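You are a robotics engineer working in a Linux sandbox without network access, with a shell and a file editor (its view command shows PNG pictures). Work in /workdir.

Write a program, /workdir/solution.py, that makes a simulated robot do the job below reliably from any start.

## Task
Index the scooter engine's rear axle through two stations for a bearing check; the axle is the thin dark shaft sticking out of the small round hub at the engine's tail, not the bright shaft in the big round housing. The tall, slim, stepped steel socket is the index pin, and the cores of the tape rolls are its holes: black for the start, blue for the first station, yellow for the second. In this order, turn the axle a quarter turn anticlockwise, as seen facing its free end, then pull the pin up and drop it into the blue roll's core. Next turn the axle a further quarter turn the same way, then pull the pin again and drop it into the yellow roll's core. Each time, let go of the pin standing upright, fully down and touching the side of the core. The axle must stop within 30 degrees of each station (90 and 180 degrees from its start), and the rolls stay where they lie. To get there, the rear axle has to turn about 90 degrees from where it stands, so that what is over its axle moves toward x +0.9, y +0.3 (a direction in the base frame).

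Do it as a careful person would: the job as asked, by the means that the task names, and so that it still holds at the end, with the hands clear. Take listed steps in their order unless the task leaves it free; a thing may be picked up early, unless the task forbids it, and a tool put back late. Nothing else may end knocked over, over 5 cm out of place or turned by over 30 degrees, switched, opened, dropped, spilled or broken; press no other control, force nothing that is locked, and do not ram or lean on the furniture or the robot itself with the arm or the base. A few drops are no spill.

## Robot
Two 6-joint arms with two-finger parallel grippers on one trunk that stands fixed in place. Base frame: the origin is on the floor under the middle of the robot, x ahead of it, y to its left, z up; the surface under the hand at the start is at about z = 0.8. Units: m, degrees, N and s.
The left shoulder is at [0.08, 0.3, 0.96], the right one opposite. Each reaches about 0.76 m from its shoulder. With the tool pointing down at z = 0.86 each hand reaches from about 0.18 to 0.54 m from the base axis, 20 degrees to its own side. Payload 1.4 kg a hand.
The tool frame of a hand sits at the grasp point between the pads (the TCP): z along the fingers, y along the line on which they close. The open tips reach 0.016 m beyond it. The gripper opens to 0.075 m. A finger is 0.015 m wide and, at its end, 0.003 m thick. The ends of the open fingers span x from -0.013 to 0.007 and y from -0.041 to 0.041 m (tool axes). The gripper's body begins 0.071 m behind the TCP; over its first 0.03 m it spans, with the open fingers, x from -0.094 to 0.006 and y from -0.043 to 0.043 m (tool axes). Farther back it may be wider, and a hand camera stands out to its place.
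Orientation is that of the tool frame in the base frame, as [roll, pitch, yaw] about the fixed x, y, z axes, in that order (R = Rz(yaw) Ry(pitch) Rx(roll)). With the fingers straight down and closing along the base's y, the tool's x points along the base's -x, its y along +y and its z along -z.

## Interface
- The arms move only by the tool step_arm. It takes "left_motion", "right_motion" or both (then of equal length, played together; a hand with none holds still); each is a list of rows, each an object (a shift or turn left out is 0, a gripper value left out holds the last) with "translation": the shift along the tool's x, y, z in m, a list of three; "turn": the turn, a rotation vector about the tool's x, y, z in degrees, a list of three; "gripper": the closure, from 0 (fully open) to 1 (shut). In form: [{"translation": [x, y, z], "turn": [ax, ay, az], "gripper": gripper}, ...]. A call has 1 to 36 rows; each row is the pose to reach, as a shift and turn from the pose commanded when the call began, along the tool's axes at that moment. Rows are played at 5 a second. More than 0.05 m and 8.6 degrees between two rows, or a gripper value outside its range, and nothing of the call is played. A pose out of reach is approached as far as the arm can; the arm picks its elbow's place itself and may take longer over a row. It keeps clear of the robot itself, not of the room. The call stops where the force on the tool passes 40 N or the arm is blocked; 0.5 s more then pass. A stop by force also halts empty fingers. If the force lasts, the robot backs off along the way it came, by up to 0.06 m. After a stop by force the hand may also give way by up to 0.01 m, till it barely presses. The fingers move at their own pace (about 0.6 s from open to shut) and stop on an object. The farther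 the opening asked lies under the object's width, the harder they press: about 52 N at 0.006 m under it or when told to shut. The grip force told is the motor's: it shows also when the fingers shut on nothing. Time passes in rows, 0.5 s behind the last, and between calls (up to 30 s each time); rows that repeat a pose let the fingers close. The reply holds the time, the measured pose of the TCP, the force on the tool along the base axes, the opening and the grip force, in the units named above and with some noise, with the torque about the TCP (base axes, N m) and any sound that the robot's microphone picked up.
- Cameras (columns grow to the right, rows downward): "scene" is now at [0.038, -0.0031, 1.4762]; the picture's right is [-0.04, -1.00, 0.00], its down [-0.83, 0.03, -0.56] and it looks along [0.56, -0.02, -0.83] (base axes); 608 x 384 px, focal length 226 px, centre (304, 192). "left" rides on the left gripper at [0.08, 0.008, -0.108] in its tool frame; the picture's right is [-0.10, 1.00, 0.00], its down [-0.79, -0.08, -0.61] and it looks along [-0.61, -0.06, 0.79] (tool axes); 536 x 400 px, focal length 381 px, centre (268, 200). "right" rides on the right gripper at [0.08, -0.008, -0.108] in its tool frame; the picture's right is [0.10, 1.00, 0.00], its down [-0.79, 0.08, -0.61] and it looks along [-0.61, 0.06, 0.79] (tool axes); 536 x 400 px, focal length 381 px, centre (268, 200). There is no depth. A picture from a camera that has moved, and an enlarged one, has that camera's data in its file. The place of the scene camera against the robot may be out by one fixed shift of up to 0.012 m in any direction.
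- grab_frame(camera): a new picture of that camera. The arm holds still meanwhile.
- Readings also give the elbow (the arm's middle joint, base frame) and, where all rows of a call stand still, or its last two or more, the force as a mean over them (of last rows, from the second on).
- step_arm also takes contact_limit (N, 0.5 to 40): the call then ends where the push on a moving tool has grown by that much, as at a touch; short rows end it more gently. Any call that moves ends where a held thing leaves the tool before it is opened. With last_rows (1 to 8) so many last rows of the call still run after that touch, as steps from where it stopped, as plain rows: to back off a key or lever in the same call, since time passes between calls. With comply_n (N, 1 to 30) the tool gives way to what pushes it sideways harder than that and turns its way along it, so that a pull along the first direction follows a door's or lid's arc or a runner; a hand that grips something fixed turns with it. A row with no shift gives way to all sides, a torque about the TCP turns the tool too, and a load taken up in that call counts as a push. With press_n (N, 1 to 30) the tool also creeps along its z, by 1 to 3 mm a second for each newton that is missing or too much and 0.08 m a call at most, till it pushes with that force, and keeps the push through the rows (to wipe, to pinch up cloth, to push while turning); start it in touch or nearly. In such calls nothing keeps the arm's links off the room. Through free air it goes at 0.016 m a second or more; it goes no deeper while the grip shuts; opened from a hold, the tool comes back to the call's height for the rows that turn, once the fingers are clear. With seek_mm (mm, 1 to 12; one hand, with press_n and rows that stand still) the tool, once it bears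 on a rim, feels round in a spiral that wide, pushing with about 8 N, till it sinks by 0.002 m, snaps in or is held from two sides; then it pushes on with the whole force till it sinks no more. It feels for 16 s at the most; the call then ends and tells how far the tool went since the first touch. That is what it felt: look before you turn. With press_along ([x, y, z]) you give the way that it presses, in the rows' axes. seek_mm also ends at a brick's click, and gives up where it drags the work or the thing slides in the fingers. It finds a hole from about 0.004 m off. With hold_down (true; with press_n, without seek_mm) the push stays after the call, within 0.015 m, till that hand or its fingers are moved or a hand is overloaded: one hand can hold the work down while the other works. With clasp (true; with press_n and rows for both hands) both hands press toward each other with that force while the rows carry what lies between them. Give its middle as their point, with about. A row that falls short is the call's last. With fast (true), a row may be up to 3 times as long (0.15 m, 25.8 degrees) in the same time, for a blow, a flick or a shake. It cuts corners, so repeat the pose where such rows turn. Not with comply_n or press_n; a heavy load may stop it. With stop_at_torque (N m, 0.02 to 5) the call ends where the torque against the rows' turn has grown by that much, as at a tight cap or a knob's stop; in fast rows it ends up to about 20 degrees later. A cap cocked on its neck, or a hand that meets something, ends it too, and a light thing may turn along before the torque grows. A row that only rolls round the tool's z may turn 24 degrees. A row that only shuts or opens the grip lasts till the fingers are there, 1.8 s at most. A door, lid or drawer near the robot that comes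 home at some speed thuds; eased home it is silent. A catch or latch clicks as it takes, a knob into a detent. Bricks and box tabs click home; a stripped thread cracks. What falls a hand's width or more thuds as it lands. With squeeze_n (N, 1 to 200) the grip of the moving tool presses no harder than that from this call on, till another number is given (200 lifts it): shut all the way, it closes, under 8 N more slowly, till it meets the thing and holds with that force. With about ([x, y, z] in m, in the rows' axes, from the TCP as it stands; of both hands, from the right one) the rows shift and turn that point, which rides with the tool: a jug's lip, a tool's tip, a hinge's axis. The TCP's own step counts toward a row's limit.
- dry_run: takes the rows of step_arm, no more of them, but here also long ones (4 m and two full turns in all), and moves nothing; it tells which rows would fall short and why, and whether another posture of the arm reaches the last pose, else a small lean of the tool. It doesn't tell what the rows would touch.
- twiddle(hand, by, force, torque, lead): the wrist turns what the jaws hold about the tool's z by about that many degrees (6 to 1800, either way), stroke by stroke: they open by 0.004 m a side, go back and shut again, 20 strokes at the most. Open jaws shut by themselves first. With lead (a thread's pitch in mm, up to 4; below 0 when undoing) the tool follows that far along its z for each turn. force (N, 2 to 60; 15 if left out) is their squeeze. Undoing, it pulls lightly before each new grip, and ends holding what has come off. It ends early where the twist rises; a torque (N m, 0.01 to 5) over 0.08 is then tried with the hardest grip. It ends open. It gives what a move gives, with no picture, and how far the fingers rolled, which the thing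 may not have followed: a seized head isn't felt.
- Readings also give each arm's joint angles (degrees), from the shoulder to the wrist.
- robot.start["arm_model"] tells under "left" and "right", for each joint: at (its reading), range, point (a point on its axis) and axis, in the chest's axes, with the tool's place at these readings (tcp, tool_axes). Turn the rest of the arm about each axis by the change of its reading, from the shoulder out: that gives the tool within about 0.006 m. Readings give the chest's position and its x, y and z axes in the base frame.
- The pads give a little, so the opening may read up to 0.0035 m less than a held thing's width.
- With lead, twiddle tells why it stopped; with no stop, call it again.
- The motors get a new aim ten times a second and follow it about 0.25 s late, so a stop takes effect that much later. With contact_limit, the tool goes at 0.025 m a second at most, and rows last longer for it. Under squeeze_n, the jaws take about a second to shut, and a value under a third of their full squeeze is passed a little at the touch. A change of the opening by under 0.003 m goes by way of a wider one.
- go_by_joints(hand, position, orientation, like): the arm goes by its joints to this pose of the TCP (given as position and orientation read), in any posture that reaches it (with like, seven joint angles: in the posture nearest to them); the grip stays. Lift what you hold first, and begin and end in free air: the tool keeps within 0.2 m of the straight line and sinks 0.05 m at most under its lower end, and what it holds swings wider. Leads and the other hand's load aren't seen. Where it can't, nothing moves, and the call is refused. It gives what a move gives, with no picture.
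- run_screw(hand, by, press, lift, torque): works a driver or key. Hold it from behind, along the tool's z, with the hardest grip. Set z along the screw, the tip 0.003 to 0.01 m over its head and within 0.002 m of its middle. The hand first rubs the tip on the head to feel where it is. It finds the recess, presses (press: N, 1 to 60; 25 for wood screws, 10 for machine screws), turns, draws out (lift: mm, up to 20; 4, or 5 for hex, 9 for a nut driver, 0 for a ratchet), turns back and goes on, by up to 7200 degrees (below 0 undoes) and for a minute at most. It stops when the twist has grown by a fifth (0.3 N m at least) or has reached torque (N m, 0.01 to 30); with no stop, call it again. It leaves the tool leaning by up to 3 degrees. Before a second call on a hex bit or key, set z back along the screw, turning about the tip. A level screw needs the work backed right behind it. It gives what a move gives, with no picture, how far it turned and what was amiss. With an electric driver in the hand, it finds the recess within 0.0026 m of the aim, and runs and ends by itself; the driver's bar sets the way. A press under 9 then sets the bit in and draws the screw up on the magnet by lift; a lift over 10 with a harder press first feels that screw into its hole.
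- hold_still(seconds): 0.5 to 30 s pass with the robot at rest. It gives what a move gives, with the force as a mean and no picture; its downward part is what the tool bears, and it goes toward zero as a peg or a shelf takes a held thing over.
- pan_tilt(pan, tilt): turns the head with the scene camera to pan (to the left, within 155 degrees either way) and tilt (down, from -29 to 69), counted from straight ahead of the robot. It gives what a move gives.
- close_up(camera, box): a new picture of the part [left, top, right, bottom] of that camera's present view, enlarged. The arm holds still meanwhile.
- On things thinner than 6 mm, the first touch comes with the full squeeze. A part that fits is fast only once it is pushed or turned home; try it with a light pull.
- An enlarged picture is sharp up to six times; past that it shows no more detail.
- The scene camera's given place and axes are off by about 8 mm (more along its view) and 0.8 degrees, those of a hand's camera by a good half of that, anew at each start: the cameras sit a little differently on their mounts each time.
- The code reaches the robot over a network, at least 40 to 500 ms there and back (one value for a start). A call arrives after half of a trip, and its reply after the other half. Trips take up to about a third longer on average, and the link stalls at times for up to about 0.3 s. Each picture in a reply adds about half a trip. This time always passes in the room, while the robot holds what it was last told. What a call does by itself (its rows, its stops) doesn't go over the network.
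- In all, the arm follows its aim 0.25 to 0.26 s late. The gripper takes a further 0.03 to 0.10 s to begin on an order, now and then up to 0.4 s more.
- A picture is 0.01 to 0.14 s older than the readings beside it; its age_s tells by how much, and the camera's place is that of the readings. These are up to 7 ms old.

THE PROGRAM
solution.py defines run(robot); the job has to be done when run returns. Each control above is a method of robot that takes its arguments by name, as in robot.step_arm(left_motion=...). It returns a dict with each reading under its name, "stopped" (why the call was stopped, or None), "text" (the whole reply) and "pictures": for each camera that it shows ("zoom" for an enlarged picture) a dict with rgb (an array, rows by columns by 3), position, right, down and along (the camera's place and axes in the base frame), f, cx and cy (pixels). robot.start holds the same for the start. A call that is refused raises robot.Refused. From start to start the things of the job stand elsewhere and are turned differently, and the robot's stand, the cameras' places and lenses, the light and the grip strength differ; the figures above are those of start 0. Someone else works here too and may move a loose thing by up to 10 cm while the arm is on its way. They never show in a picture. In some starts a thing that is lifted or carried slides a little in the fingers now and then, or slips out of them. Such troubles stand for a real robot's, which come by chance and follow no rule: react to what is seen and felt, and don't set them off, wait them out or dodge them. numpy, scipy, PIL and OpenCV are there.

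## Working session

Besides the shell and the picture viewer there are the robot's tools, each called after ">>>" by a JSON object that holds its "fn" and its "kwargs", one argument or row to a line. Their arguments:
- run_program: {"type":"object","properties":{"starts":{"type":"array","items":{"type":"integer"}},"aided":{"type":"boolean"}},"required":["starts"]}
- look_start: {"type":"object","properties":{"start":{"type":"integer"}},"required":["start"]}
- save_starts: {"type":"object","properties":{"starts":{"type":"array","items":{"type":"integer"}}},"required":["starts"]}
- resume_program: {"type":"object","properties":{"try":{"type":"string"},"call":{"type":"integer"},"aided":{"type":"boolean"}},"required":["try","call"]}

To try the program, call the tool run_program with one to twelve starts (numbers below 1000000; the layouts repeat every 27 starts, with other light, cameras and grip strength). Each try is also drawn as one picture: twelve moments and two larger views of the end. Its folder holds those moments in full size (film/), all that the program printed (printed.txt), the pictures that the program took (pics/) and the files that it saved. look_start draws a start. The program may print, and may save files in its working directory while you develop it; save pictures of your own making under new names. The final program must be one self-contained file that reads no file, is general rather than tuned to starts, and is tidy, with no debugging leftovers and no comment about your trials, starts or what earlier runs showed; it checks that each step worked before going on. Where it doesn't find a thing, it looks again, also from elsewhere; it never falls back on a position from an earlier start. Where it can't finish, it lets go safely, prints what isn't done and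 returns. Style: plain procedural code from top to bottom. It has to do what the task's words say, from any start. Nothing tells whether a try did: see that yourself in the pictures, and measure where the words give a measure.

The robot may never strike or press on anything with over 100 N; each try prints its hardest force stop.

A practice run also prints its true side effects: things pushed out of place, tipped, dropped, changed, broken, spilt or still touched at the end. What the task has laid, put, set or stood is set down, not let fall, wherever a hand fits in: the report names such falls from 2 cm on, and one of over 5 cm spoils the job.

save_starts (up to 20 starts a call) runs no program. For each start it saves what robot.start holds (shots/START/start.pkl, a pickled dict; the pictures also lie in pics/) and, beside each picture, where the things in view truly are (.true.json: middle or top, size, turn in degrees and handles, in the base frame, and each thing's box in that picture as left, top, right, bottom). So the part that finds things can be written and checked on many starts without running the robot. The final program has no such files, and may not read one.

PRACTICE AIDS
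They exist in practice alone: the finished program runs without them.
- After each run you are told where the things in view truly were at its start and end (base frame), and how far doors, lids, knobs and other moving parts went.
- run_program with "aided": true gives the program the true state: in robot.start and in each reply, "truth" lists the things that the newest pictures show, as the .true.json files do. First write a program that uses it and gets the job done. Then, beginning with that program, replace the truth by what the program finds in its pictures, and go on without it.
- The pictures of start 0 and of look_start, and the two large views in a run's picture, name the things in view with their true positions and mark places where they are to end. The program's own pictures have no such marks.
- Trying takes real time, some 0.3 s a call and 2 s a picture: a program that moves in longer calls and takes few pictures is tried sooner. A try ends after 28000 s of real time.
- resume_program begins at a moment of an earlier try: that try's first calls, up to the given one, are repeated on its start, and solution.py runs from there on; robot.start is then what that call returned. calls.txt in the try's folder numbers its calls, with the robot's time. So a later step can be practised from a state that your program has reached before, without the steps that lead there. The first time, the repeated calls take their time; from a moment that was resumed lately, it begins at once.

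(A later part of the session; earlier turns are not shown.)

```bash
cd /workdir && cat src/10_base.py src/20_fit.py src/30_arm.py src/35_travel.py src/40_cam.py
```

```text
"""Index a scooter engine's rear axle through two stations, moving the index pin from roll to roll.

The arms are soft and their readings are a few millimetres and degrees off, so the head camera only
says roughly where things are. Each hand then fits a 3-D outline of the thing to its own camera's
picture and moves relative to that. Units: metres, degrees, seconds.
"""
from types import SimpleNamespace

import cv2
import numpy as np
from scipy import ndimage
from scipy.optimize import least_squares
from scipy.spatial.transform import Rotation

ATTEMPTS = 5
CHANCE = np.random.default_rng(0)
UP = np.array([0.0, 0.0, 1.0])
BENCH = 0.8
GREY, WARM, TINT = (1 / 3, 1 / 3, 1 / 3), (1.3, 0, -0.6), (1.6, 0, -1.6)

# The robot.
SIDE = {"left": 1, "right": -1}
UPPER_ARM, FOREARM, ELBOW_OFFSET, WRIST, TOOL_LENGTH, TOOL_OFFSET = 0.264, 0.245, 0.06, 0.074, 0.1663, 0.044
ELBOW_STRAIGHT = np.degrees(np.arctan2(ELBOW_OFFSET, FOREARM))
JOINT_LOW = np.array([-145, -85, ELBOW_STRAIGHT + 6, -86, 5, -115])
JOINT_HIGH = np.array([145, 115, 172, 86, 175, 115])
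DEAD_BAND = np.array([0.2, 0.55, 0.4, 0.4, 0.2, 0.2])
FOLDED, TUCKED, PARKED = (-8, 95, 80, 90, 0), (-30, 118, 80, 90, 0), -30
OPENING, NARROW, FINGERTIP, PAD, SAFE_HEIGHT = 0.075, 0.039, 0.0157, 0.01, 0.118
HEAD_VIEWS = ((0, 48), (-25, 45), (25, 45), (0, 62), (0, 35))
FINGER_OUTLINE = np.array([[-24.2, 0, -8.0], [-5.6, 0, 15.4], [5.2, 0, 15.7],
                           [8.2, 1.1, 12.0], [8.2, 5.9, -14.2], [8.2, 16.4, -39.2]]) / 1000

# The engine's tail: rings on the hub's face as (radius, +1 if brighter outside), and the axle.
HUB_RINGS = ((0.0282, 1), (0.0318, -1), (0.0473, 1), (0.0505, -1))
HUB_RADIUS, HUB_DEPTH = 0.054, 0.025
AXLE_LENGTH, AXLE_RADIUS, AXLE_DIMPLE, AXLE_HEIGHT = 0.0315, 0.008, 0.0027, 0.109
AXLE_TOP_MOVES = np.array([0.9, 0.3, 0.0])
STROKE, AXLE_TOLERANCE = 30, 10
SPLINES, SPLINE_END, SPLINE_RADII = 18, 0.007, (0.0088, 0.0091, 0.0094)

# The tape rolls. For each: its log colour against the bench, and a mix of colours in which it is dark.
ROLL_RADIUS, ROLL_HEIGHT, CORE_OUTSIDE, CORE_INSIDE = 0.031, 0.019, 0.02055, 0.0172
TAPE_COLOUR = {"black": (-0.49, -0.35, -0.15), "blue": (-0.38, -0.05, 0.55), "yellow": (0.43, 0.46, -0.07)}
TAPE_MIX = {"black": (1.2, 0, -0.4), "blue": (1.2, 0, -0.4), "yellow": (0, -0.5, 1.2)}

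# The pin, and the rings round it as (height, radius): its groove, its step and the edge of its top.
PIN_LENGTH, PIN_RADIUS, PIN_STEP, PIN_NECK, PIN_RIM, PIN_BORE = 0.08, 0.0121, 0.0526, 0.01065, 0.0101, 0.0085
PIN_RINGS = ((0.0152, PIN_RADIUS), (0.0166, PIN_RADIUS), (PIN_STEP, PIN_RADIUS), (0.0533, PIN_NECK), (PIN_LENGTH, 0.0103))
PIN_GRIP, CARRY_HEIGHT, CORE_PLAY = 0.036, 0.038, CORE_INSIDE - PIN_RADIUS


class Trouble(Exception):
    """A step cannot be finished."""


# ---------------------------------------------------------------------------------- geometry

def unit(vector):
    return np.asarray(vector, float) / np.linalg.norm(vector, axis=-1, keepdims=True)


def turned(vector):
    """Rotation matrix of a rotation vector in degrees."""
    return Rotation.from_rotvec(vector, degrees=True).as_matrix()


def turn_between(first, second):
    """Rotation vector in degrees that takes the axes first to the axes second."""
    return Rotation.from_matrix(second @ first.T).as_rotvec(degrees=True)


def across(axis):
    """Two unit vectors that are square to the axis and to each other."""
    first = unit(np.cross(axis, UP if abs(axis[2]) < 0.8 else [1.0, 0, 0]))
    return first, np.cross(axis, first)


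def leaned(axis, lean):
    """The axis, leaned sideways by two small angles in radians."""
    first, second = across(axis)
    return unit(axis + lean[0] * first + lean[1] * second)


def flat(vector, axis=UP):
    """The part of a vector that is square to the axis."""
    return vector - (vector @ axis) * axis


# ---------------------------------------------------------------------------------- fitting outlines
# An outline is an array of edge samples. Each has its place, its direction, the way to its bright
# side, and the mix of colours in which that side is the bright one.

def project(pic, points):
    offset = points - pic["position"]
    depth = offset @ pic["along"]
    return np.stack([pic["cx"] + pic["f"] * (offset @ pic["right"]) / depth,
                     pic["cy"] + pic["f"] * (offset @ pic["down"]) / depth], -1)


def in_view(pic, points):
    at = project(pic, points)
    return ((at > 2) & (at < np.array(pic["rgb"].shape[1::-1]) - 2)).all(1)


def edges(points, directions, bright, mix):
    return np.stack(np.broadcast_arrays(points, directions, bright, mix), 1)


def ring(centre, axis, radius, sign, count, mix):
    first, second = across(axis)
    angle = np.arange(count)[:, None] * 2 * np.pi / count
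    out = np.cos(angle) * first + np.sin(angle) * second
    return edges(centre + radius * out, np.cross(axis, out), sign * out, mix)


def arc(pic, centre, axis, radius, sign, middle, half, count, mix):
    """Part of a ring, reaching half degrees either way from its middle; 0 is the side toward the camera."""
    near = unit(flat(pic["position"] - centre, axis))
    angle = np.radians(middle + np.linspace(-half, half, count))[:, None]
    out = np.cos(angle) * near + np.sin(angle) * np.cross(axis, near)
    return edges(centre + radius * out, np.cross(axis, out), sign * out, mix)


def segment(start, end, bright, count, mix):
    return edges(start + (np.arange(count)[:, None] + 0.5) / count * (end - start), unit(end - start), bright, mix)


def sides(pic, centre, axis, radius, low, high, count, mix):
    """The two straight edges of a dark cylinder as the camera sees them."""
    sight = flat(pic["position"] - centre, axis)
    share = radius / np.linalg.norm(sight)
    parts = []
    for side in (-1, 1):
        out = share * unit(sight) + side * np.sqrt(1 - share ** 2) * np.cross(axis, unit(sight))
        parts.append(segment(centre + radius * out + low * axis, centre + radius * out + high * axis, out, count, mix))
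    return np.concatenate(parts)


def shifted(outline, shift):
    """An outline moved by a shift, or copies of it moved by each of several."""
    return outline + shift[..., None, None, :] * [[1], [0], [0], [0]]


def in_picture(pic, outline):
    """The pixels of an outline, and its normals toward the bright side."""
    points, direction, bright, _ = np.moveaxis(outline, -2, 0)
    at = project(pic, points)
    along = project(pic, points + 1e-4 * direction) - at
    normal = along[..., ::-1] * [1, -1] / np.linalg.norm(along, axis=-1, keepdims=True)
    return at, normal * np.sign((normal * (project(pic, points + 1e-4 * bright) - at)).sum(-1, keepdims=True))


def channel(pic, mix):
    """A mix of the colours on a log scale, so that edges count alike in any light."""
    if "log" not in pic:
        pic["log"] = np.log(cv2.GaussianBlur(pic["rgb"].astype(np.float32), (0, 0), 0.8) + 12)
    return pic["log"] @ np.float32(mix)


def by_colour(outline):
    """Each mix of colours that an outline needs, with the samples that show in it."""
    return [(tuple(mix), (outline[:, 3] == mix).all(1)) for mix in np.unique(outline[:, 3], axis=0)]


def sample(image, at):
    return ndimage.map_coordinates(image, [at[..., 1] - 0.5, at[..., 0] - 0.5], order=1, mode="nearest")


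def edge_directions(pic, mix, blur):
    """The gradient to the right and down, cut to about unit length at clear edges and to nothing at the border."""
    if (mix, blur) not in pic:
        down, right = np.gradient(cv2.GaussianBlur(channel(pic, mix), (0, 0), blur))
        size = np.hypot(right, down) + 0.03
        pic[mix, blur] = [np.pad((each / size)[1:-1, 1:-1], 1) for each in (right, down)]
    return pic[mix, blur]


def sweep(pic, outline, shifts, blur=0.6):
    """How well an outline lies on the picture's edges at each of many shifts."""
    scores = np.zeros(len(shifts))
    for mix, part in by_colour(outline):
        at, normal = in_picture(pic, shifted(outline[part], shifts))
        right, down = edge_directions(pic, mix, blur)
        scores += (sample(right, at) * normal[..., 0] + sample(down, at) * normal[..., 1]).sum(1)
    return scores / len(outline)


def search(pic, outline, spread, depths=(0.0,), blur=1.2):
    """Slide an outline over the picture by up to spread pixels; return the best score and its shift."""
    size = 2 * spread + 1
    layers = [(*(np.pad(each, size) for each in edge_directions(pic, mix, blur)), part) for mix, part in by_colour(outline)]
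    middle = outline[:, 0].mean(0)
    best_score, best_shift = -1.0, np.zeros(3)
    for depth in depths:
        shift = depth * unit(middle - pic["position"])
        at, normal = in_picture(pic, shifted(outline, shift))
        votes = np.zeros((size, size), np.float32)
        for right, down, part in layers:
            for (u, v), (nu, nv) in zip(np.floor(at[part]).astype(int) + size - spread, normal[part]):
                if 0 <= u <= right.shape[1] - size and 0 <= v <= right.shape[0] - size:
                    votes += nu * right[v:v + size, u:u + size] + nv * down[v:v + size, u:u + size]
        v, u = np.unravel_index(votes.argmax(), votes.shape)
        if votes[v, u] / len(at) > best_score:
            pixel = (middle + shift - pic["position"]) @ pic["along"] / pic["f"]
            best_score = votes[v, u] / len(at)
            best_shift = shift + pixel * ((u - spread) * pic["right"] + (v - spread) * pic["down"])
    return best_score, best_shift


def snap(pic, outline, reach):
    """For each sample the steepest rising edge within reach pixels, its normal, and whether there is one."""
    at, normal = in_picture(pic, outline)
    steps = np.arange(-reach - 0.5, reach + 0.6, 0.25)
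    profile = np.zeros((len(at), len(steps)))
    for mix, part in by_colour(outline):
        profile[part] = sample(channel(pic, mix), at[part, None] + steps[:, None] * normal[part, None])
    slope = profile[:, 4:] - profile[:, :-4]
    peak = slope.argmax(1)
    inner = np.clip(peak, 2, slope.shape[1] - 3)
    low, top, high = (slope[np.arange(len(at)), inner + k] for k in (-2, 0, 2))
    fine = 0.25 * np.clip((high - low) / np.maximum(2 * top - low - high, 1e-6), -1, 1)
    found = in_view(pic, outline[:, 0]) & (peak == inner) & (top > 0.03)
    return at + (steps[2:-2][inner] + fine)[:, None] * normal, normal, found


def fit(pic, model, loose, reaches=(4, 2.5, 2)):
    """Fit the parameters of model(x), which start at 0 and may stray by about loose, to the edges.

    Returns them with the share of the outline that lies on an edge.
    """
    loose = np.array(loose, float)
    x = np.zeros(len(loose))
    for reach in reaches:
        edge, normal, found = snap(pic, model(x * loose), reach)

        def misfit(x):
            off = ((project(pic, model(x * loose)[:, 0]) - edge) * normal).sum(1)[found] / (0.25 * reach)
            return np.r_[np.sign(off) * np.sqrt(np.log1p(off ** 2)), 0.5 * x]

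        result = least_squares(misfit, x, ftol=1e-4)
        x = result.x
    return x * loose, (np.abs(result.fun[:found.sum()]) < 1.3).sum() / len(found)


# ---------------------------------------------------------------------------------- the arms
# A pose is (place, axes) of a tool. Joint angles are six numbers, from the shoulder to the wrist.

def shoulder(hand):
    return np.array([0.06, 0.3 * SIDE[hand], 0.9602])


def links(hand, q):
    """The shoulder, elbow and two wrist points, the last wrist joint's axis, and the tool's pose."""
    side = SIDE[hand]
    axes = turned([0, 0, -side * q[0]])
    points = [shoulder(hand) + 0.02 * axes[:, 0]]
    for angle, link in zip(q[1:4], ([0, 0, UPPER_ARM], [-ELBOW_OFFSET, 0, FOREARM], [0, 0, WRIST])):
        axes = axes @ turned([0, angle, 0])
        points.append(points[-1] + axes @ link)
    tool = axes @ turned([-side * (q[4] - 90), 0, 0]) @ turned([0, 0, -side * q[5]])
    return points, -axes[:, 0], (points[-1] + tool @ [TOOL_OFFSET, 0, TOOL_LENGTH], tool)


def pose_of(hand, q):
    return links(hand, q)[2]


def joints_for(hand, pose):
    """The joint angles of a pose with the elbow up. Beyond reach, those of the arm at full stretch."""
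    place, axes = pose
    side = SIDE[hand]
    reach = place - axes @ [TOOL_OFFSET, 0, TOOL_LENGTH] - shoulder(hand)
    out = unit(flat(reach))
    hinge = np.cross(UP, out)
    last = unit(flat(axes[:, 2], hinge))
    wrist = reach - 0.02 * out - WRIST * last
    forearm = np.hypot(FOREARM, ELBOW_OFFSET)
    stretch = (wrist @ wrist - UPPER_ARM ** 2 - forearm ** 2) / (2 * UPPER_ARM * forearm)
    bend = max(np.arccos(np.clip(stretch, -1, 1)), np.radians(JOINT_LOW[2] - ELBOW_STRAIGHT))
    lift = np.arctan2(wrist @ out, wrist[2]) - np.arctan2(forearm * np.sin(bend), UPPER_ARM + forearm * np.cos(bend))
    elbow = bend + np.radians(ELBOW_STRAIGHT)
    pitch = (np.arctan2(last @ out, last[2]) - lift - elbow + np.pi) % (2 * np.pi) - np.pi
    unrolled = np.cross(hinge, last)
    roll = np.arctan2(axes[:, 0] @ np.cross(axes[:, 2], unrolled), axes[:, 0] @ unrolled)
    return np.degrees([-side * np.arctan2(out[1], out[0]), lift, elbow, pitch,
                       np.pi / 2 + side * np.arcsin(axes[:, 2] @ hinge), -side * roll])


def measured(bot, hand):
    axes = Rotation.from_euler("xyz", bot.reading[hand + "_orientation"], degrees=True).as_matrix()
    return np.array(bot.reading[hand + "_position"], float), axes


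def finger_gap(bot, hand):
    return bot.reading[hand + "_finger_gap"]


def play(bot, hand, poses, closures=None, **options):
    """Move through poses, one a row. Returns False if the arm was stopped or fell short."""
    for first in range(0, len(poses), 36):
        place, axes = bot.aim[hand]
        rows = [{"translation": (axes.T @ (to - place)).tolist(), "turn": (axes.T @ turn_between(axes, to_axes)).tolist()}
                for to, to_axes in poses[first:first + 36]]
        for row, closure in zip(rows, [] if closures is None else closures[first:]):
            row["gripper"] = float(closure)
        bot.reading = bot.robot.step_arm(**{hand + "_motion": rows}, **options)
        for change in np.diff([joints_for(hand, pose) for pose in [bot.aim[hand]] + poses[first:first + 36]], axis=0):
            bot.slack[hand] = np.clip(bot.slack[hand] + change, -DEAD_BAND, DEAD_BAND)
        if bot.reading["stopped"] or "out of reach" in bot.reading["text"]:
            LOG('STOP', bot.reading["stopped"], [l for l in bot.reading["text"].split("\n") if 'reach' in l])
            bot.aim[hand], bot.slack[hand] = measured(bot, hand), np.zeros(6)
            return False
        bot.aim[hand] = poses[first + len(rows) - 1]
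    return True


def straight(start, end, step=0.02, turn=5.0):
    """Poses on the straight line from start to end."""
    shift, swing = end[0] - start[0], turn_between(start[1], end[1])
    count = int(max(np.linalg.norm(shift) / step, np.linalg.norm(swing) / turn)) + 1
    return [(start[0] + shift * share, turned(swing * share) @ start[1]) for share in np.arange(1, count + 1) / count]


def set_fingers(bot, hand, *gaps, **options):
    """Bring the fingers to each of these openings in turn."""
    return play(bot, hand, [bot.aim[hand]] * len(gaps), [1 - gap / OPENING for gap in gaps], **options)


def nudge(bot, hand, target, step=0.01):
    """One move toward a target reading. Each joint that has to move is led across its friction."""
    now = joints_for(hand, measured(bot, hand))
    wanted = joints_for(hand, target) - now
    across_friction = 0.85 * (np.sign(wanted) * DEAD_BAND - bot.slack[hand]) * (np.abs(wanted) > 0.06)
    lead = np.clip(joints_for(hand, bot.aim[hand]) - now + across_friction, -4 * DEAD_BAND, 4 * DEAD_BAND)
    return play(bot, hand, straight(bot.aim[hand], pose_of(hand, np.clip(now + wanted + lead, JOINT_LOW, JOINT_HIGH)), step))


def settle(bot, hand, target, tolerance=0.001, tries=6, step=0.01):
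    """Bring the reading to the target pose. Returns False if the arm was stopped."""
    for _ in range(tries):
        place, axes = measured(bot, hand)
        if np.linalg.norm(target[0] - place) < tolerance and np.linalg.norm(turn_between(axes, target[1])) < 700 * tolerance:
            break
        if not nudge(bot, hand, target, step):
            return False
    return True


def slacken(bot, hand):
    """Aim at where the tool is, so that the arm stops pushing."""
    return play(bot, hand, straight(bot.aim[hand], measured(bot, hand)))


def pointing_down(azimuth, tilt):
    """Tool axes with the fingers down and tilted outward, for an arm that points to this azimuth."""
    return turned(azimuth * UP) @ turned([0, 180 - tilt, 0])


def azimuth_of(hand, point):
    out = point - shoulder(hand)
    return np.degrees(np.arctan2(out[1], out[0]))


def room(hand, poses):
    """How much room the joints have at these poses, and the arm over the bench; in degrees of the elbow."""
    angles = np.array([joints_for(hand, pose) for pose in poses])
    short = max(np.linalg.norm(pose_of(hand, q)[0] - pose[0]) for q, pose in zip(angles, poses))
    height = min(point[2] for q in angles for point in links(hand, q)[0]) - BENCH
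    to_stops = np.minimum(angles - JOINT_LOW, JOINT_HIGH - angles) * [1, 1, 1, 2, 2, 3]
    return min(to_stops.min(), 700 * (height - 0.045)) - 1000 * short


def by_joints(hand, start, end):
    """Poses on the way that turns all joints evenly from start to end."""
    first, last = joints_for(hand, start), joints_for(hand, end)
    for count in range(2, 200):
        poses = [pose_of(hand, q) for q in np.linspace(first, last, count)]
        if all(len(straight(one, other, 0.035, 7)) == 1 for one, other in zip(poses, poses[1:])):
            break
    return poses[1:]


def drawn_in(hand, pose, posture):
    """The arm in this posture, in the upright plane that it has at the pose."""
    return pose_of(hand, np.r_[joints_for(hand, pose)[0], posture])


def travel(bot, hand, *poses):
    """Go through free air, past these poses."""
    way = [row for start, end in zip((bot.aim[hand],) + poses, poses) for row in by_joints(hand, start, end)]
    if not play(bot, hand, way):
        raise Trouble(f"the {hand} arm was stopped on its way")


def park(bot, hand):
    """Tuck an arm away, clear of the other arm and of the head camera's view."""
    now, parked = bot.aim[hand], pose_of(hand, np.r_[PARKED, TUCKED])
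    if np.linalg.norm(now[0] - parked[0]) > 0.02:
        travel(bot, hand, drawn_in(hand, now, FOLDED), drawn_in(hand, now, TUCKED), parked)


def reach_out(bot, hand, pose):
    travel(bot, hand, drawn_in(hand, pose, TUCKED), drawn_in(hand, pose, FOLDED), pose)


def withdraw(bot, hand):
    """Take a hand out of its work by the way noted for it, lift it over the pin's height, open it and park the arm."""
    while bot.way_back[hand]:
        play(bot, hand, straight(bot.aim[hand], bot.way_back[hand].pop(0)))
    place, axes = bot.aim[hand]
    rise = BENCH + SAFE_HEIGHT - place[2]
    if rise > 0:
        play(bot, hand, straight((place, axes), (place + rise * (UP - 0.35 * unit(flat(place - shoulder(hand)))), axes)))
    if finger_gap(bot, hand) < OPENING - 0.004:
        set_fingers(bot, hand, OPENING, OPENING)
    park(bot, hand)


# ---------------------------------------------------------------------------------- the hand cameras

def hand_picture(bot, hand, around=None, radius=0.0):
    """A picture of a hand camera, with its place corrected; enlarged to a ball of space if one is given."""
    if around is None:
        pic = dict(bot.robot.grab_frame(camera=hand)["pictures"][hand])
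    else:
        pic = enlarged(bot, hand, hand_view(bot, hand), around, radius)
    pic["position"] = pic["position"] - measured(bot, hand)[1] @ bot.camera_shift[hand]
    return pic


def hand_view(bot, hand):
    """Where a hand camera is now, without taking a picture."""
    first = bot.robot.start["pictures"][hand]
    (place, axes), (first_place, first_axes) = measured(bot, hand), bot.first_pose[hand]
    swing = axes @ first_axes.T
    return dict(first, position=place + swing @ (first["position"] - first_place) - axes @ bot.camera_shift[hand],
                **{name: swing @ first[name] for name in ("right", "down", "along")})


def enlarged(bot, camera, view, around, radius):
    """A close-up that just holds a ball of space, or several balls."""
    size, around = np.array(view["rgb"].shape[1::-1]), np.reshape(around, (-1, 3))
    margin = (np.multiply(radius, view["f"]) / ((around - view["position"]) @ view["along"]))[:, None]
    low, high = (project(view, around) - margin).min(0), (project(view, around) + margin).max(0)
    half = np.clip(((high - low) / size).max(), 1 / 6, 1) * size / 2
    middle = np.clip((low + high) / 2, half, size - half)
    box = np.r_[middle - half, middle + half].round().astype(int).tolist()
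    return dict(bot.robot.close_up(camera=camera, box=box)["pictures"]["zoom"])


def finger_outline(pose, gap):
    place, axes = pose
    parts = []
    for side in (-1, 1):
        corners = place + ((FINGER_OUTLINE + [0, gap / 2, 0]) * [1, side, 1]) @ axes.T
        outward = side * axes[:, 1]
        for k, (bright, count) in enumerate(((-outward, 12), (-outward, 4), (axes[:, 2], 2), (outward, 10), (outward, 10))):
            parts.append(segment(corners[k], corners[k + 1], bright, count, WARM))
    return np.concatenate(parts)


def fit_fingers(pic, pose):
    """How far the open fingers appear from where they should (tool axes), and how well they fit."""
    place, axes = pose
    _, shift = search(pic, finger_outline(pose, OPENING), 30, np.arange(-0.02, 0.0201, 0.002))
    x, quality = fit(pic, lambda x: finger_outline((place + shift + x[:3], turned(x[3:]) @ axes), OPENING),
                     [0.005] * 3 + [0.3] * 3)
    return axes.T @ (shift + x[:3]), quality


def calibrate(bot, hand):
    """Find how a hand camera sits on its mount, from where its own open fingers appear."""
    over_bench = -25 * SIDE[hand]
    for tilt in (None, 0, -10, 10):
        if bot.camera_quality[hand] > 0.8:
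            return
        if tilt is None:
            pic, pose = bot.robot.start["pictures"][hand], bot.first_pose[hand]
        else:
            place = shoulder(hand) + turned(over_bench * UP) @ [0.27 + 0.003 * tilt, 0, 0]
            reach_out(bot, hand, (place, pointing_down(over_bench, tilt)))
            pic, pose = bot.robot.grab_frame(camera=hand)["pictures"][hand], measured(bot, hand)
            park(bot, hand)
        shift, quality = fit_fingers(pic, pose)
        DBG('calib', hand, tilt, mm(shift), quality)
        if quality > bot.camera_quality[hand]:
            bot.camera_shift[hand], bot.camera_quality[hand] = shift, quality
```

```bash
cd /workdir && cat src/45_head.py src/50_hub.py src/55_axle.py src/60_pin.py
```

```text
# ---------------------------------------------------------------------------------- the head camera

def bench_places(height, step=0.005):
    """A grid over the part of the bench that the arms can reach."""
    return np.stack(np.meshgrid(np.arange(0.2, 0.9, step), np.arange(-0.55, 0.55, step), BENCH + height), -1).reshape(-1, 3)


def best_places(places, scores, count, least=-np.inf):
    """The places with the highest scores, no two of them close together."""
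    chosen = []
    while len(chosen) < count and scores.max() > least:
        chosen.append(places[scores.argmax()])
        scores = np.where(np.linalg.norm(places - chosen[-1], axis=1) < 0.05, -np.inf, scores)
    return chosen


def at_height(pic, point, height):
    """Where the line of sight through a point passes that height over the bench."""
    sight = point - pic["position"]
    return pic["position"] + sight * (BENCH + height - pic["position"][2]) / sight[..., 2:]


def colours(pic, points):
    at = project(pic, points)
    return np.stack([sample(channel(pic, weights), at) for weights in np.eye(3)], -1)


def colour_misfit(pic, tops, colour):
    """How much rolls with their tops at these places would differ from tape of that colour on bare bench."""
    tape, around = (colours(pic, tops[:, None] + ring(np.zeros(3), UP, radius, 1, 12, GREY)[:, 0]) for radius in (0.026, 0.05))
    bench = np.median(around, axis=(0, 1))
    return (np.percentile(np.linalg.norm(tape - bench - TAPE_COLOUR[colour], axis=-1), 45, axis=1)
            + 0.5 * np.median(np.linalg.norm(around - bench, axis=-1), axis=1))


def roll_silhouette(pic, top, normal, mix):
    return np.concatenate([arc(pic, top, normal, ROLL_RADIUS, 1, 180, 90, 24, mix),
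                           arc(pic, top - ROLL_HEIGHT * normal, normal, ROLL_RADIUS, 1, 0, 70, 16, mix)])


def roll_outline(pic, top, normal, colour):
    mix = TAPE_MIX[colour]
    return np.concatenate([roll_silhouette(pic, top, normal, mix),
                           ring(top, normal, CORE_OUTSIDE, -1, 48, mix), ring(top, normal, CORE_INSIDE, 1, 48, mix)])


def spot_roll(bot, view, colour):
    """The middle of a roll's top as the head camera sees it, or None."""
    tops = bench_places(ROLL_HEIGHT)
    middle = tops.mean(0)
    scores = sweep(view, roll_silhouette(view, middle, UP, np.negative(TAPE_COLOUR[colour])), tops - middle)
    for top in best_places(tops, scores - colour_misfit(view, tops, colour), 8):
        pic = enlarged(bot, "scene", view, top, 0.06)
        score, shift = search(pic, roll_outline(pic, top, UP, colour), 50, (-0.02, 0.0, 0.02))
        misfit = {name: colour_misfit(pic, (top + shift)[None], name)[0] for name in TAPE_COLOUR}
        DBG('spot', colour, top, score, np.round(list(misfit.values()), 2))
        if score > 0.38 and misfit[colour] == min(misfit.values()) < 0.5:
            return at_height(pic, top + shift, ROLL_HEIGHT)
    return None


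def tail_outline(pic, centre, axis, mix):
    """The edges of the hub and the axle against the bench, seen from aslant."""
    return np.concatenate([arc(pic, centre, axis, HUB_RADIUS, 1, 180, 90, 24, mix),
                           sides(pic, centre, axis, HUB_RADIUS, -HUB_DEPTH, 0.0, 4, mix),
                           sides(pic, centre, axis, AXLE_RADIUS, 0.01, AXLE_LENGTH, 5, mix)])


def spot_hub(bot, view):
    """The middle of the hub's face and the axle's direction as the head camera sees them, or None."""
    axis = unit(np.cross(UP, AXLE_TOP_MOVES))
    places = bench_places(AXLE_HEIGHT)
    middle = places.mean(0)
    scores = sweep(view, tail_outline(view, middle, axis, WARM), places - middle)
    for centre in best_places(places, scores, 8):
        pic = enlarged(bot, "scene", view, centre, 0.08)

        def outline(centre, axis):
            return np.concatenate([hub_outline(centre, axis), tail_outline(pic, centre, axis, GREY)])

        score, shift, guess = max((search(pic, outline(centre, guess), 50, np.arange(-0.06, 0.07, 0.02)) + (guess,)
                                   for guess in turned(np.arange(-21, 22, 7)[:, None] * UP) @ axis), key=lambda found: found[0])
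        x, quality = fit(pic, lambda x: outline(centre + shift + x[:3], leaned(guess, x[3:])), [0.01] * 3 + [0.05] * 2)
        DBG('spot hub', centre, score, quality)
        if score > 0.27 and quality > 0.33:
            by_size = centre + shift + x[:3]
            by_height = at_height(pic, by_size, AXLE_HEIGHT)
            return by_height + flat(by_size - by_height) / 2, unit(flat(leaned(guess, x[3:])))
    return None


def look_for(bot, name, spot, *arguments):
    """Look for a thing with the head, in other directions too if it is not found."""
    for pan, tilt in HEAD_VIEWS:
        if np.abs(np.subtract(bot.reading["head pan, tilt"], (pan, tilt))).max() > 2:
            bot.reading = bot.robot.pan_tilt(pan=pan, tilt=tilt)
        view = dict(bot.robot.grab_frame(camera="scene")["pictures"]["scene"])
        bot.first_view = bot.first_view or view
        found = spot(bot, view, *arguments)
        if found is not None:
            return found
    raise Trouble(f"{name} was not found")


# ---------------------------------------------------------------------------------- the axle

def hub_outline(centre, axis):
    return np.concatenate([ring(centre, axis, radius, sign, 60, GREY) for radius, sign in HUB_RINGS])


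def tip_outline(tip, axis):
    return np.concatenate([ring(tip, axis, AXLE_DIMPLE, 1, 20, GREY), ring(tip, axis, AXLE_RADIUS - 0.001, -1, 12, GREY)])


def fit_hub(pic, centre, axis, spread):
    """The middle of the hub's face and the axle's direction, seen from about end-on; None if not seen."""
    depths = np.arange(-spread, spread + 1e-6, 0.004)
    _, shift = search(pic, hub_outline(centre, axis), int(spread * 2200), depths)
    x, quality = fit(pic, lambda x: hub_outline(centre + shift + x[:3], leaned(axis, x[3:])), [0.005] * 3 + [0.03] * 2)
    centre = centre + shift + x[:3]
    tip_score, shift = search(pic, tip_outline(centre + AXLE_LENGTH * axis, axis), 14, blur=0.8)
    tip = centre + AXLE_LENGTH * axis + shift
    x, _ = fit(pic, lambda x: ring(tip + x, axis, AXLE_DIMPLE, 1, 20, GREY), [0.0005] * 3, (2,))
    sight = unit(tip + x - pic["position"])
    tip = pic["position"] + sight * ((centre + AXLE_LENGTH * axis - pic["position"]) @ axis) / (sight @ axis)
    DBG('hub', quality, tip_score)
    if quality < 0.3 or tip_score < 0.3:
        return None
    return centre, unit(tip - centre)


def axle_grip(centre, axis, turn, slant):
    """The tool's pose on the axle. turn: the camera's side, from straight up; slant: the tool against the axle."""
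    side = turned(turn * axis) @ unit(flat(UP, axis))
    ahead = -axis * np.cos(np.radians(slant)) + side * np.sin(np.radians(slant))
    x = unit(flat(side, ahead))
    return centre + (AXLE_LENGTH - 0.006) * axis - 0.001 * x, np.c_[x, np.cross(ahead, x), ahead]


def spline_wave(pic, centre, axis):
    """The splines as a complex number: its angle over their count is where they stand, its size how clearly they show."""
    angle = np.radians(np.arange(0, 360, 2))[:, None]
    top = unit(flat(UP, axis))
    out = np.cos(angle) * top + np.sin(angle) * np.cross(axis, top)
    image = channel(pic, WARM)
    profile = sum(sample(image, project(pic, centre + SPLINE_END * axis + radius * out)) for radius in SPLINE_RADII)
    profile = np.tanh(3 * (profile - ndimage.uniform_filter1d(profile, len(angle) // SPLINES, mode="wrap")))
    return np.mean(profile * np.exp(1j * SPLINES * angle[:, 0]))


def stroke_poses(centre, axis, first, slant):
    grips = [axle_grip(centre, axis, first + share * STROKE, slant) for share in (0, 0.5, 1)]
    return grips + [(grips[0][0] + 0.08 * axis, grips[0][1])]


def plan_strokes(centre, axis, hands):
    """The hand, first turn and slant that leave the joints most room."""
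    plans = [(hand, first, slant) for hand in hands for first in range(70, 106, 5) for slant in range(15, 41, 5)]
    return max(plans, key=lambda plan: room(plan[0], stroke_poses(centre, axis, *plan[1:])))


def see_hub(bot, hand, hub, spread):
    """The hub (centre, axis) as the hand sees it from where it is, or else from a little farther back."""
    for _ in range(3):
        seen = fit_hub(hand_picture(bot, hand), *hub, spread)
        if seen is not None:
            return seen
        place, axes = bot.aim[hand]
        play(bot, hand, straight(bot.aim[hand], (place + 0.012 * hub[1], axes)))
        spread = max(spread, 0.03) + 0.01
    raise Trouble("the hand did not find the axle")


def line_up(bot, hand, hub, first, slant):
    """Bring the open fingers round the axle's end, looking as they go. Returns the hub."""
    for _ in range(5):
        grip = axle_grip(*hub, first, slant)
        if not settle(bot, hand, grip, 0.0015, 4):
            raise Trouble("the hand met something at the axle")
        hub = see_hub(bot, hand, hub, 0.012)
        grip = axle_grip(*hub, first, slant)
        off = grip[1].T @ (grip[0] - measured(bot, hand)[0])
        DBG('line', mm(off), turn_between(measured(bot, hand)[1], grip[1]).round(1), joints_for(hand, measured(bot, hand)).round(0))
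        if np.linalg.norm(off) < 0.0028:
            return hub
    if np.linalg.norm(off) > 0.005:
        raise Trouble("the fingers did not get round the axle")
    return hub


def see_splines(bot, hand, hub):
    return spline_wave(hand_picture(bot, hand, hub[0] + SPLINE_END * hub[1], 0.02), *hub)


def stroke(bot, hand, hub, degrees):
    """Grip the axle, turn it and let go. Returns by how much the hand turned."""
    centre, axis = hub
    slacken(bot, hand)
    set_fingers(bot, hand, 0.03, 0.02, 0, 0, 0)
    held = abs(finger_gap(bot, hand) - 2 * AXLE_RADIUS) < 0.004
    st(bot, hand, 'closed')
    slacken(bot, hand)
    place, axes = measured(bot, hand)
    pivot = place + flat(centre - place, axis)
    if held:
        turns = [turned(angle * axis) for angle in np.linspace(0, degrees, int(abs(degrees) / 3) + 2)[1:]]
        play(bot, hand, [(pivot + turn @ (place - pivot), turn @ axes) for turn in turns])
    st(bot, hand, 'turned')
    turn = turn_between(axes, measured(bot, hand)[1]) @ axis
    slacken(bot, hand)
    set_fingers(bot, hand, 0.025, 0.04, OPENING)
    return turn


def turn_axle(bot, station):
    """Turn the axle on to a station, in strokes. Its splines show how far each stroke has taken it."""
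    hub = look_for(bot, "the axle", spot_hub)
    bot.free_hands = [hand for hand in SIDE if (bot.first_pose[hand][0] - hub[0]) @ hub[1] > -0.03]
    if not bot.free_hands:
        raise Trouble("no arm is on the axle's side of the engine")
    hand, first, slant = plan_strokes(*hub, bot.free_hands)
    DBG('plan', hand, first, slant, mm(hub[0]), hub[1])
    calibrate(bot, hand)

    def stand_off(distance, rise=0.0):
        place, axes = axle_grip(*hub, first, slant)
        return place + distance * hub[1] + rise * UP, axes

    reach_out(bot, hand, stand_off(0.1, 0.025))
    bot.way_back[hand] = [bot.aim[hand]]
    hub = see_hub(bot, hand, hub, 0.06)
    for distance in (0.05, 0.03):
        _, first, slant = plan_strokes(*hub, [hand])
        DBG('plan', hand, first, slant, mm(hub[0]), hub[1], room(hand, stroke_poses(*hub, first, slant)))
        settle(bot, hand, stand_off(distance), 0.004, 2)
        hub = see_hub(bot, hand, hub, 0.02)
    bot.way_back[hand] = [stand_off(0.04), stand_off(0.08, 0.025)]

    doubts = 0
    while station - bot.axle_turn > AXLE_TOLERANCE:
        hub = line_up(bot, hand, hub, first, slant)
        before = see_splines(bot, hand, hub)
        left = station - bot.axle_turn
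        turn = stroke(bot, hand, hub, left / np.ceil(left / (STROKE + 4)))
        bot.axle_turn += turn
        hub = see_hub(bot, hand, hub, 0.015)
        after = see_splines(bot, hand, hub)
        slip = 0.0
        if min(abs(before), abs(after)) > 0.06:
            pitch = 360 / SPLINES
            slip = (turn - np.degrees(np.angle(after / before)) / SPLINES + 0.35 * pitch) % pitch - 0.35 * pitch
        bot.axle_turn -= slip
        st(bot, hand, 'open'); DBG('stroke', turn, slip, abs(before), abs(after), bot.axle_turn)
        doubts += slip > 7 or turn < 3
        if doubts > 2:
            raise Trouble("the axle does not follow the fingers")
        if station - bot.axle_turn > AXLE_TOLERANCE:
            play(bot, hand, [axle_grip(*hub, first + share * turn, slant) for share in np.linspace(1, 0, 8)[1:]])
    withdraw(bot, hand)


# ---------------------------------------------------------------------------------- seeing the pin and the rolls

def fit_roll(pic, colour, top, normal, spread):
    """The middle of a roll's top and its upward direction in a hand's picture; None if not seen."""
    pixels = int(spread * pic["f"] / np.linalg.norm(top - pic["position"])) + 2
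    depths = np.linspace(-1, 1, 9) * min(spread, 0.03)
    score, shift = search(pic, roll_outline(pic, top, normal, colour), pixels, depths, 1.5)
    x, quality = fit(pic, lambda x: roll_outline(pic, top + shift + x[:3], leaned(normal, x[3:]), colour),
                     [0.005] * 3 + [0.05] * 2, (6, 3, 2))
    top, normal = top + shift + x[:3], leaned(normal, x[3:])
    tape, core = (ring(top, normal, radius, 1, 48, GREY)[:, 0] for radius in (0.026, 0.019))
    shown = in_view(pic, tape) & in_view(pic, core)
    if shown.mean() < 0.3:
        return None
    tape, core = (np.median(colours(pic, points[shown]), axis=0) for points in (tape, core))
    seen = min(TAPE_COLOUR, key=lambda name: abs((tape - core - TAPE_COLOUR[name]) @ TINT))
    DBG('roll', colour, score, quality, mm(top), np.degrees(normal[:2]).round(1), 'tape', (tape - core).round(2), seen)
    return (top, normal) if min(score / 0.3, quality / 0.4) > (1 + shown.mean()) / 2 and seen == colour else None


def grid(first, first_steps, second, second_steps):
    """All shifts by so many steps along one way and so many along another."""
    return np.stack(np.meshgrid(first_steps, second_steps), -1).reshape(-1, 2) @ [first, second]


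def standing_outline(pic, foot, axis):
    """The pin's edges above the roll. Its side mirrors the bench, while its step and its top mirror the grey ceiling."""
    top = foot + PIN_LENGTH * axis
    return np.concatenate([sides(pic, foot, axis, PIN_RADIUS, ROLL_HEIGHT, PIN_STEP - 0.004, 16, WARM),
                           sides(pic, foot, axis, PIN_RADIUS, ROLL_HEIGHT, PIN_STEP - 0.012, 8, np.negative(TINT)),
                           sides(pic, foot, axis, PIN_NECK, PIN_STEP + 0.004, PIN_LENGTH - 0.003, 12, WARM),
                           arc(pic, foot + PIN_STEP * axis, axis, PIN_RADIUS, 1, 0, 80, 20, TINT),
                           arc(pic, foot + (PIN_STEP + 0.0009) * axis, axis, PIN_NECK, -1, 0, 70, 16, TINT),
                           arc(pic, top - 0.0007 * axis, axis, PIN_NECK, 1, 0, 75, 12, TINT),
                           arc(pic, top, axis, PIN_BORE, 1, 0, 65, 14, GREY),
                           arc(pic, top, axis, PIN_RIM, 1, 180, 45, 14, WARM)])


def fit_standing(pic, foot, axis):
    """The foot of a pin that stands about here, on the plane through this foot; None if not seen."""
    ways, steps = np.array(across(axis)), np.arange(-0.0064, 0.0065, 0.0004)
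    shifts = grid(ways[0], steps, ways[1], steps)
    foot = foot + shifts[sweep(pic, standing_outline(pic, foot, axis), shifts, 1.5).argmax()]
    x, quality = fit(pic, lambda x: standing_outline(pic, foot + x @ ways, axis), [0.001, 0.001])
    DBG('pin standing', 0, quality, mm(foot + x @ ways), np.degrees(axis[:2]).round(1))
    return foot + x @ ways if quality > 0.23 else None


def ring_scores(pic, foot, axis, shifts):
    """How well the rings round the pin show at each of these shifts. They are bright or dark, as the light falls."""
    rings = [arc(pic, foot + height * axis, axis, radius, 1, 0, 60, 14, GREY) for height, radius in PIN_RINGS]
    return sum(np.abs(sweep(pic, each, shifts)) for each in rings)


def fit_held(pic, foot, axis):
    """The foot of a held pin that may have slid along its axis."""
    top, sideways = foot + PIN_LENGTH * axis, unit(np.cross(axis, pic["position"] - foot))
    shifts = grid(axis, np.arange(-0.045, 0.01, 0.0003), sideways, np.arange(-0.002, 0.0021, 0.0004))
    scores = ring_scores(pic, foot, axis, shifts)
    for part in (arc(pic, top, axis, PIN_BORE, 1, 0, 60, 14, GREY), arc(pic, top, axis, PIN_RIM - 0.0003, 1, 180, 60, 14, GREY),
                 sides(pic, foot, axis, PIN_RADIUS, 0.002, PIN_GRIP, 14, WARM)):
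        scores += sweep(pic, part, shifts)
    DBG('pin held', scores.max() / 8, mm(shifts[scores.argmax()] @ axis), mm(foot + shifts[scores.argmax()]), np.degrees(axis[:2]).round(1))
    return foot + shifts[scores.argmax()]
```

```bash
cd /workdir && cat src/65_move.py src/90_run.py
```

```text
# ---------------------------------------------------------------------------------- moving the pin
# A move's state: the hand and its tilt, and the roll that it is at (colour, top, normal).
# For a pin that stands outside the cores the colour is None, and top is where a roll round it would have its top.

def pin_grip(move, point, normal):
    """The tool's pose with its pads round this point of an upright pin."""
    axes = turned(np.degrees(np.cross(UP, normal))) @ pointing_down(azimuth_of(move.hand, point), move.tilt)
    return point - PAD * axes[:, 2], axes


def stand_off(move, top, back, rise):
    """The tool's pose behind and above the grip on a pin in this roll."""
    place, axes = pin_grip(move, top + (PIN_GRIP - ROLL_HEIGHT + rise) * UP, UP)
    return place - back * unit(flat(axes[:, 2])), axes


def room_at(move, top):
    return room(move.hand, [stand_off(move, top, 0, rise) for rise in (0, CARRY_HEIGHT)])


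def plan_move(bot, here, there):
    """The hand and tilt that reach both places with enough room, as near to the usual tilt as can be."""
    moves = [SimpleNamespace(hand=hand, tilt=tilt) for tilt in (20, 25, 15, 30, 10, 35) for hand in bot.free_hands]
    return max(moves, key=lambda move: min(room_at(move, here), room_at(move, there), 38))


def find_roll(bot, move, colour, top):
    """Find a roll with the hand's camera: from where the hand is, or else from farther back."""
    for spread in (0.04, 0.08, 0.12):
        roll = fit_roll(hand_picture(bot, move.hand), colour, top, move.normal, spread)
        if roll is not None:
            move.colour, (move.top, move.normal) = colour, roll
            return
        place, axes = bot.aim[move.hand]
        play(bot, move.hand, straight((place, axes), (place - 0.035 * unit(flat(axes[:, 2])), axes), 0.015))
    raise Trouble(f"the hand did not find the {colour} roll")


def look_closely(bot, move, foot):
    """A close-up of the roll and of a pin with its foot about here. Updates where the roll is."""
    for _ in range(2):
        pic = hand_picture(bot, move.hand, [move.top - ROLL_HEIGHT / 2 * UP, foot + PIN_LENGTH * UP], [0.04, 0.022])
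        if move.colour is None:
            return pic
        roll = fit_roll(pic, move.colour, move.top, move.normal, 0.014)
        if roll is not None:
            move.top, move.normal = roll
            return pic
    raise Trouble(f"the {move.colour} roll is not where it was")


def see_standing(bot, move, spread=0.004):
    """The foot of the standing pin."""
    if move.colour is None:
        foot, move.normal = see_loose(bot, move.hand, move.top - ROLL_HEIGHT * move.normal, move.normal, spread)
        move.top = foot + ROLL_HEIGHT * move.normal
        return foot
    pic = look_closely(bot, move, move.top - ROLL_HEIGHT * UP)
    foot = fit_standing(pic, move.top - ROLL_HEIGHT * move.normal, move.normal)
    if foot is None:
        raise Trouble(f"the pin does not stand in the {move.colour} roll")
    report(bot, move, (foot, move.normal), 'stands')
    return foot


def note_hold(bot, hand, foot, axis):
    """Note how the pin sits in the tool's axes. The pads keep it parallel to them."""
    place, axes = measured(bot, hand)
    bot.hold[hand] = (foot - place) @ axes, unit(axis @ axes * [1, 0, 1])


def held_pin(bot, hand):
    """The foot and axis of the pin in the fingers."""
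    if finger_gap(bot, hand) < PIN_NECK:
        raise Trouble("the pin has slipped out of the fingers")
    place, axes = measured(bot, hand)
    return place + axes @ bot.hold[hand][0], axes @ bot.hold[hand][1]


def check_hold(bot, hand):
    if np.linalg.norm(bot.hold[hand][0] - [0, 0, PAD]) > PIN_STEP + 0.005:
        raise Trouble("the pin has slid too far in the fingers")


def see_held(bot, move):
    """Look at the roll, and at whether the pin has slid. Returns the foot's height and its way out of the core's middle."""
    foot, axis = held_pin(bot, move.hand)
    foot = fit_held(look_closely(bot, move, foot), foot, axis)
    note_hold(bot, move.hand, foot, axis)
    report(bot, move, (foot, axis), 'held')
    return (foot - move.top) @ move.normal + ROLL_HEIGHT, np.linalg.norm(flat(foot - move.top, move.normal))


def hold_at(bot, move, top, height, aside=0.0):
    """The tool's pose with the held pin upright over a roll, its foot at this height and so far aside."""
    foot, axis = held_pin(bot, move.hand)
    place, axes = measured(bot, move.hand)
    swing = turned((azimuth_of(move.hand, top) - azimuth_of(move.hand, foot)) * move.normal)
    swing = turned(np.degrees(np.cross(swing @ axis, move.normal))) @ swing
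    return top + (height - ROLL_HEIGHT) * move.normal + swing @ (place - foot + aside * axes[:, 1]), swing @ axes


def close_on_pin(bot, hand):
    set_fingers(bot, hand, NARROW, 0.032, 0.028, 0, 0, 0, 0, 0)
    st(bot, hand, 'closed')
    if abs(finger_gap(bot, hand) - PIN_RADIUS - PIN_NECK) > 0.006:
        raise Trouble("the fingers did not get hold of the pin")


def let_go(bot, hand, opening=OPENING):
    """Open the fingers gently."""
    slacken(bot, hand)
    set_fingers(bot, hand, *np.linspace(0.02, 0.032, 8), NARROW, opening)
    bot.hold[hand] = None
    st(bot, hand, 'open')


def pull_pin(bot, move):
    """Grip the standing pin and pull it up."""
    hand = move.hand
    foot = see_standing(bot, move)
    for _ in range(5):
        grip = pin_grip(move, foot + PIN_GRIP * move.normal, move.normal)
        if (np.abs((grip[0] - measured(bot, hand)[0]) @ grip[1]) < [0.003, 0.0015, 0.003]).all():
            break
        if not settle(bot, hand, grip, 0.0015, 2):
            raise Trouble("the hand met something at the pin")
        foot = see_standing(bot, move)
    close_on_pin(bot, hand)
    place, axes = measured(bot, hand)
    note_hold(bot, hand, place + flat(foot - place, axes[:, 1]), move.normal)
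    for _ in range(4):
        settle(bot, hand, hold_at(bot, move, move.top, CARRY_HEIGHT), 0.003, 2)
        height, _ = see_held(bot, move)
        check_hold(bot, hand)
        if height > CARRY_HEIGHT - 0.005:
            return
    raise Trouble("the pin did not come up")


def carry_pin(bot, move, colour, top):
    """Carry the pin, low over the bench, to over the roll that lies about here. Look on the way whether it slides."""
    hand = move.hand
    end = top - 0.001 * move.tilt * unit(flat(top - shoulder(hand)))
    for place in np.linspace(move.top, end, int(np.linalg.norm(end - move.top) / 0.03) + 2)[1:]:
        arrived = nudge(bot, hand, hold_at(bot, move, place, CARRY_HEIGHT))
        st(bot, hand, 'carried')
        foot, axis = held_pin(bot, hand)
        if not arrived:
            raise Trouble("the arm was stopped while it carried the pin")
        seen = fit_held(hand_picture(bot, hand, [foot, foot + PIN_LENGTH * axis], 0.022), foot, axis)
        note_hold(bot, hand, seen, axis)
        check_hold(bot, hand)
        if (foot - seen) @ axis > 0.005:
            settle(bot, hand, hold_at(bot, move, place, CARRY_HEIGHT), 0.003, 2)
    find_roll(bot, move, colour, top)
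    settle(bot, hand, hold_at(bot, move, move.top, CARRY_HEIGHT - 0.003), 0.003, 2)


def set_down(bot, move):
    """Lower the pin into the core, bring it to the side just over the bench, and go on down till it stands."""
    pushes = 0
    for step in range(24):
        height, off = see_held(bot, move)
        if height < 0.001 * max(pushes, 1):
            st(bot, move.hand, 'down')
            return
        if height > ROLL_HEIGHT - 0.002 and off > 0.003:
            goal = np.clip(height - 0.004, 0.026, 0.032), 0.0
        elif height > 0.006:
            goal = max(height - 0.008, 0.0035), np.interp(height, (0.012, 0.028), (CORE_PLAY / 2, 0.0))
        elif off < CORE_PLAY - 0.001 and step < 16:
            goal = 0.003, CORE_PLAY
        else:
            goal, pushes = (height - 0.003, CORE_PLAY), pushes + 1
        nudge(bot, move.hand, hold_at(bot, move, move.top, *goal))
    raise Trouble("the pin did not go down into the core")


def lower_till_touch(bot, hand):
    """Lower the hand till it stops following, as what it holds stands on something."""
    heights = []
    while finger_gap(bot, hand) > PIN_NECK and (len(heights) < 4 or heights[-4] - heights[-1] > 0.002):
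        place, axes = bot.aim[hand]
        if not play(bot, hand, [(place - 0.0035 * UP, axes)]):
            return
        heights.append(measured(bot, hand)[0][2])
        LOG('lower', mm(place[2] - 0.0035), mm(heights[-1]), bot.reading[hand + '_ft_force'])


def put_back(bot, move):
    """Set the held pin down by feel: where it is if it hangs between the rolls, or else in the roll that the hand saw last."""
    foot, _ = held_pin(bot, move.hand)
    if (foot - move.top) @ move.normal > -0.003:
        for top in (move.top + flat(foot - move.top, move.normal), move.top):
            settle(bot, move.hand, hold_at(bot, move, top, CARRY_HEIGHT), 0.002, 3)
    lower_till_touch(bot, move.hand)


def take_up_play(bot, move):
    """Close the last of the play between the standing pin and the core's side.

    A finger on the pin would only tip it, so a fingertip eases the roll against it till the pin is seen to stir.
    """
    hand = move.hand

    def beside_roll(height):
        _, axes = pin_grip(move, move.top, move.normal)
        return move.top + (height - ROLL_HEIGHT) * move.normal - FINGERTIP * axes[:, 2] - 0.0033 * side * axes[:, 1], axes

    def pin_middle():
        foot = see_standing(bot, move)
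        return foot + PIN_LENGTH / 2 * move.normal

    side = np.sign((see_standing(bot, move) - move.top) @ pin_grip(move, move.top, move.normal)[1][:, 1])
    settle(bot, hand, beside_roll(0.028), 0.0015, 3)
    see_standing(bot, move)
    for _ in range(5):
        if not settle(bot, hand, beside_roll(0.01), 0.0015, 3):
            raise Trouble(f"the hand met something at the {move.colour} roll")
        before = pin_middle()
        off = flat(before - move.top, move.normal)
        place, axes = measured(bot, hand)
        toward = side * axes[:, 1]
        play_left = max(np.sqrt(max(CORE_PLAY ** 2 - off @ off + (off @ toward) ** 2, 0)) - off @ toward, 0)
        gap = np.clip(2 * (ROLL_RADIUS + (move.top - place) @ toward - play_left - 0.0023), 2 * ROLL_RADIUS - 0.001, OPENING - 0.003)
        DBG('play', mm(play_left), 'gap', mm(gap), 'clear', mm(OPENING / 2 - ROLL_RADIUS - (move.top - place) @ toward), 'tip', mm((place + FINGERTIP * axes[:, 2] - move.top) @ move.normal + ROLL_HEIGHT))
        set_fingers(bot, hand, *np.linspace(OPENING - 0.003, gap, 16))
        set_fingers(bot, hand, OPENING, OPENING)
        st(bot, hand, 'pushed')
        after = pin_middle()
        DBG('stirred', mm((before - after) @ toward))
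        if (before - after) @ toward > 0.0004 and np.linalg.norm(flat(after - move.top, move.normal)) > CORE_PLAY - 0.001:
            return
    raise Trouble("the pin does not touch the core's side")


def move_pin(bot, target):
    """Take the pin from where it stands to the core of the target roll."""
    source, bot.pin_roll = bot.pin_roll, None
    source, here = (source, look_for(bot, f"the {source} roll", spot_roll, source)) if source else find_pin(bot)
    there = look_for(bot, f"the {target} roll", spot_roll, target)
    move = bot.move = plan_move(bot, here, there)
    hand, move.colour, move.top, move.normal = move.hand, source, here, UP
    DBG('move', hand, move.tilt, room_at(move, here), room_at(move, there))
    calibrate(bot, hand)
    reach_out(bot, hand, stand_off(move, here, 0.055, 0.07))
    st(bot, hand, 'hover')
    if source:
        find_roll(bot, move, source, here)
    else:
        see_standing(bot, move, 0.013)
    there = there + move.top - here
    settle(bot, hand, stand_off(move, move.top, 0.03, 0.035), 0.003, 1)
    if source != target:
        pull_pin(bot, move)
        carry_pin(bot, move, target, there)
        set_down(bot, move)
        let_go(bot, hand)
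    take_up_play(bot, move)
    bot.pin_roll = target
    withdraw(bot, hand)


# ---------------------------------------------------------------------------------- the job

def set_up(robot):
    """What the program keeps track of."""
    bot = SimpleNamespace(robot=robot, reading=robot.start, free_hands=list(SIDE), first_view=None,
                          axle_turn=0.0, pin_roll="black", move=None)
    bot.first_pose = {hand: measured(bot, hand) for hand in SIDE}
    bot.aim = dict(bot.first_pose)
    bot.slack = {hand: np.zeros(6) for hand in SIDE}
    bot.camera_shift = {hand: np.zeros(3) for hand in SIDE}
    bot.camera_quality = {hand: 0.0 for hand in SIDE}
    bot.way_back = {hand: [] for hand in SIDE}
    bot.hold = {hand: None for hand in SIDE}
    return bot


def clear_hands(bot):
    """Set down what is held, let go, and park both arms."""
    for hand in SIDE:
        if PIN_NECK < finger_gap(bot, hand) < NARROW - 0.005:
            if bot.hold[hand] is not None:
                put_back(bot, bot.move)
            let_go(bot, hand)
        bot.hold[hand] = None
        withdraw(bot, hand)


def run(robot):
    bot = set_up(robot)
    steps = [("turning the axle to the first station", turn_axle, 90), ("moving the pin to the blue roll", move_pin, "blue"),
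             ("turning the axle to the second station", turn_axle, 180), ("moving the pin to the yellow roll", move_pin, "yellow")]
    failures = 0
    while True:
        try:
            clear_hands(bot)
            if not steps or failures >= ATTEMPTS:
                break
            _, step, goal = steps[0]
            step(bot, goal)
            steps, failures = steps[1:], 0
        except (Trouble, robot.Refused) as trouble:
            print(f"Trouble: {trouble}")
            LOG('TROUBLE', trouble)
            failures += 1
            if failures > ATTEMPTS + 2:
                break
    print("Not done: " + ", ".join(name for name, _, _ in steps) if steps else "Done.")
```

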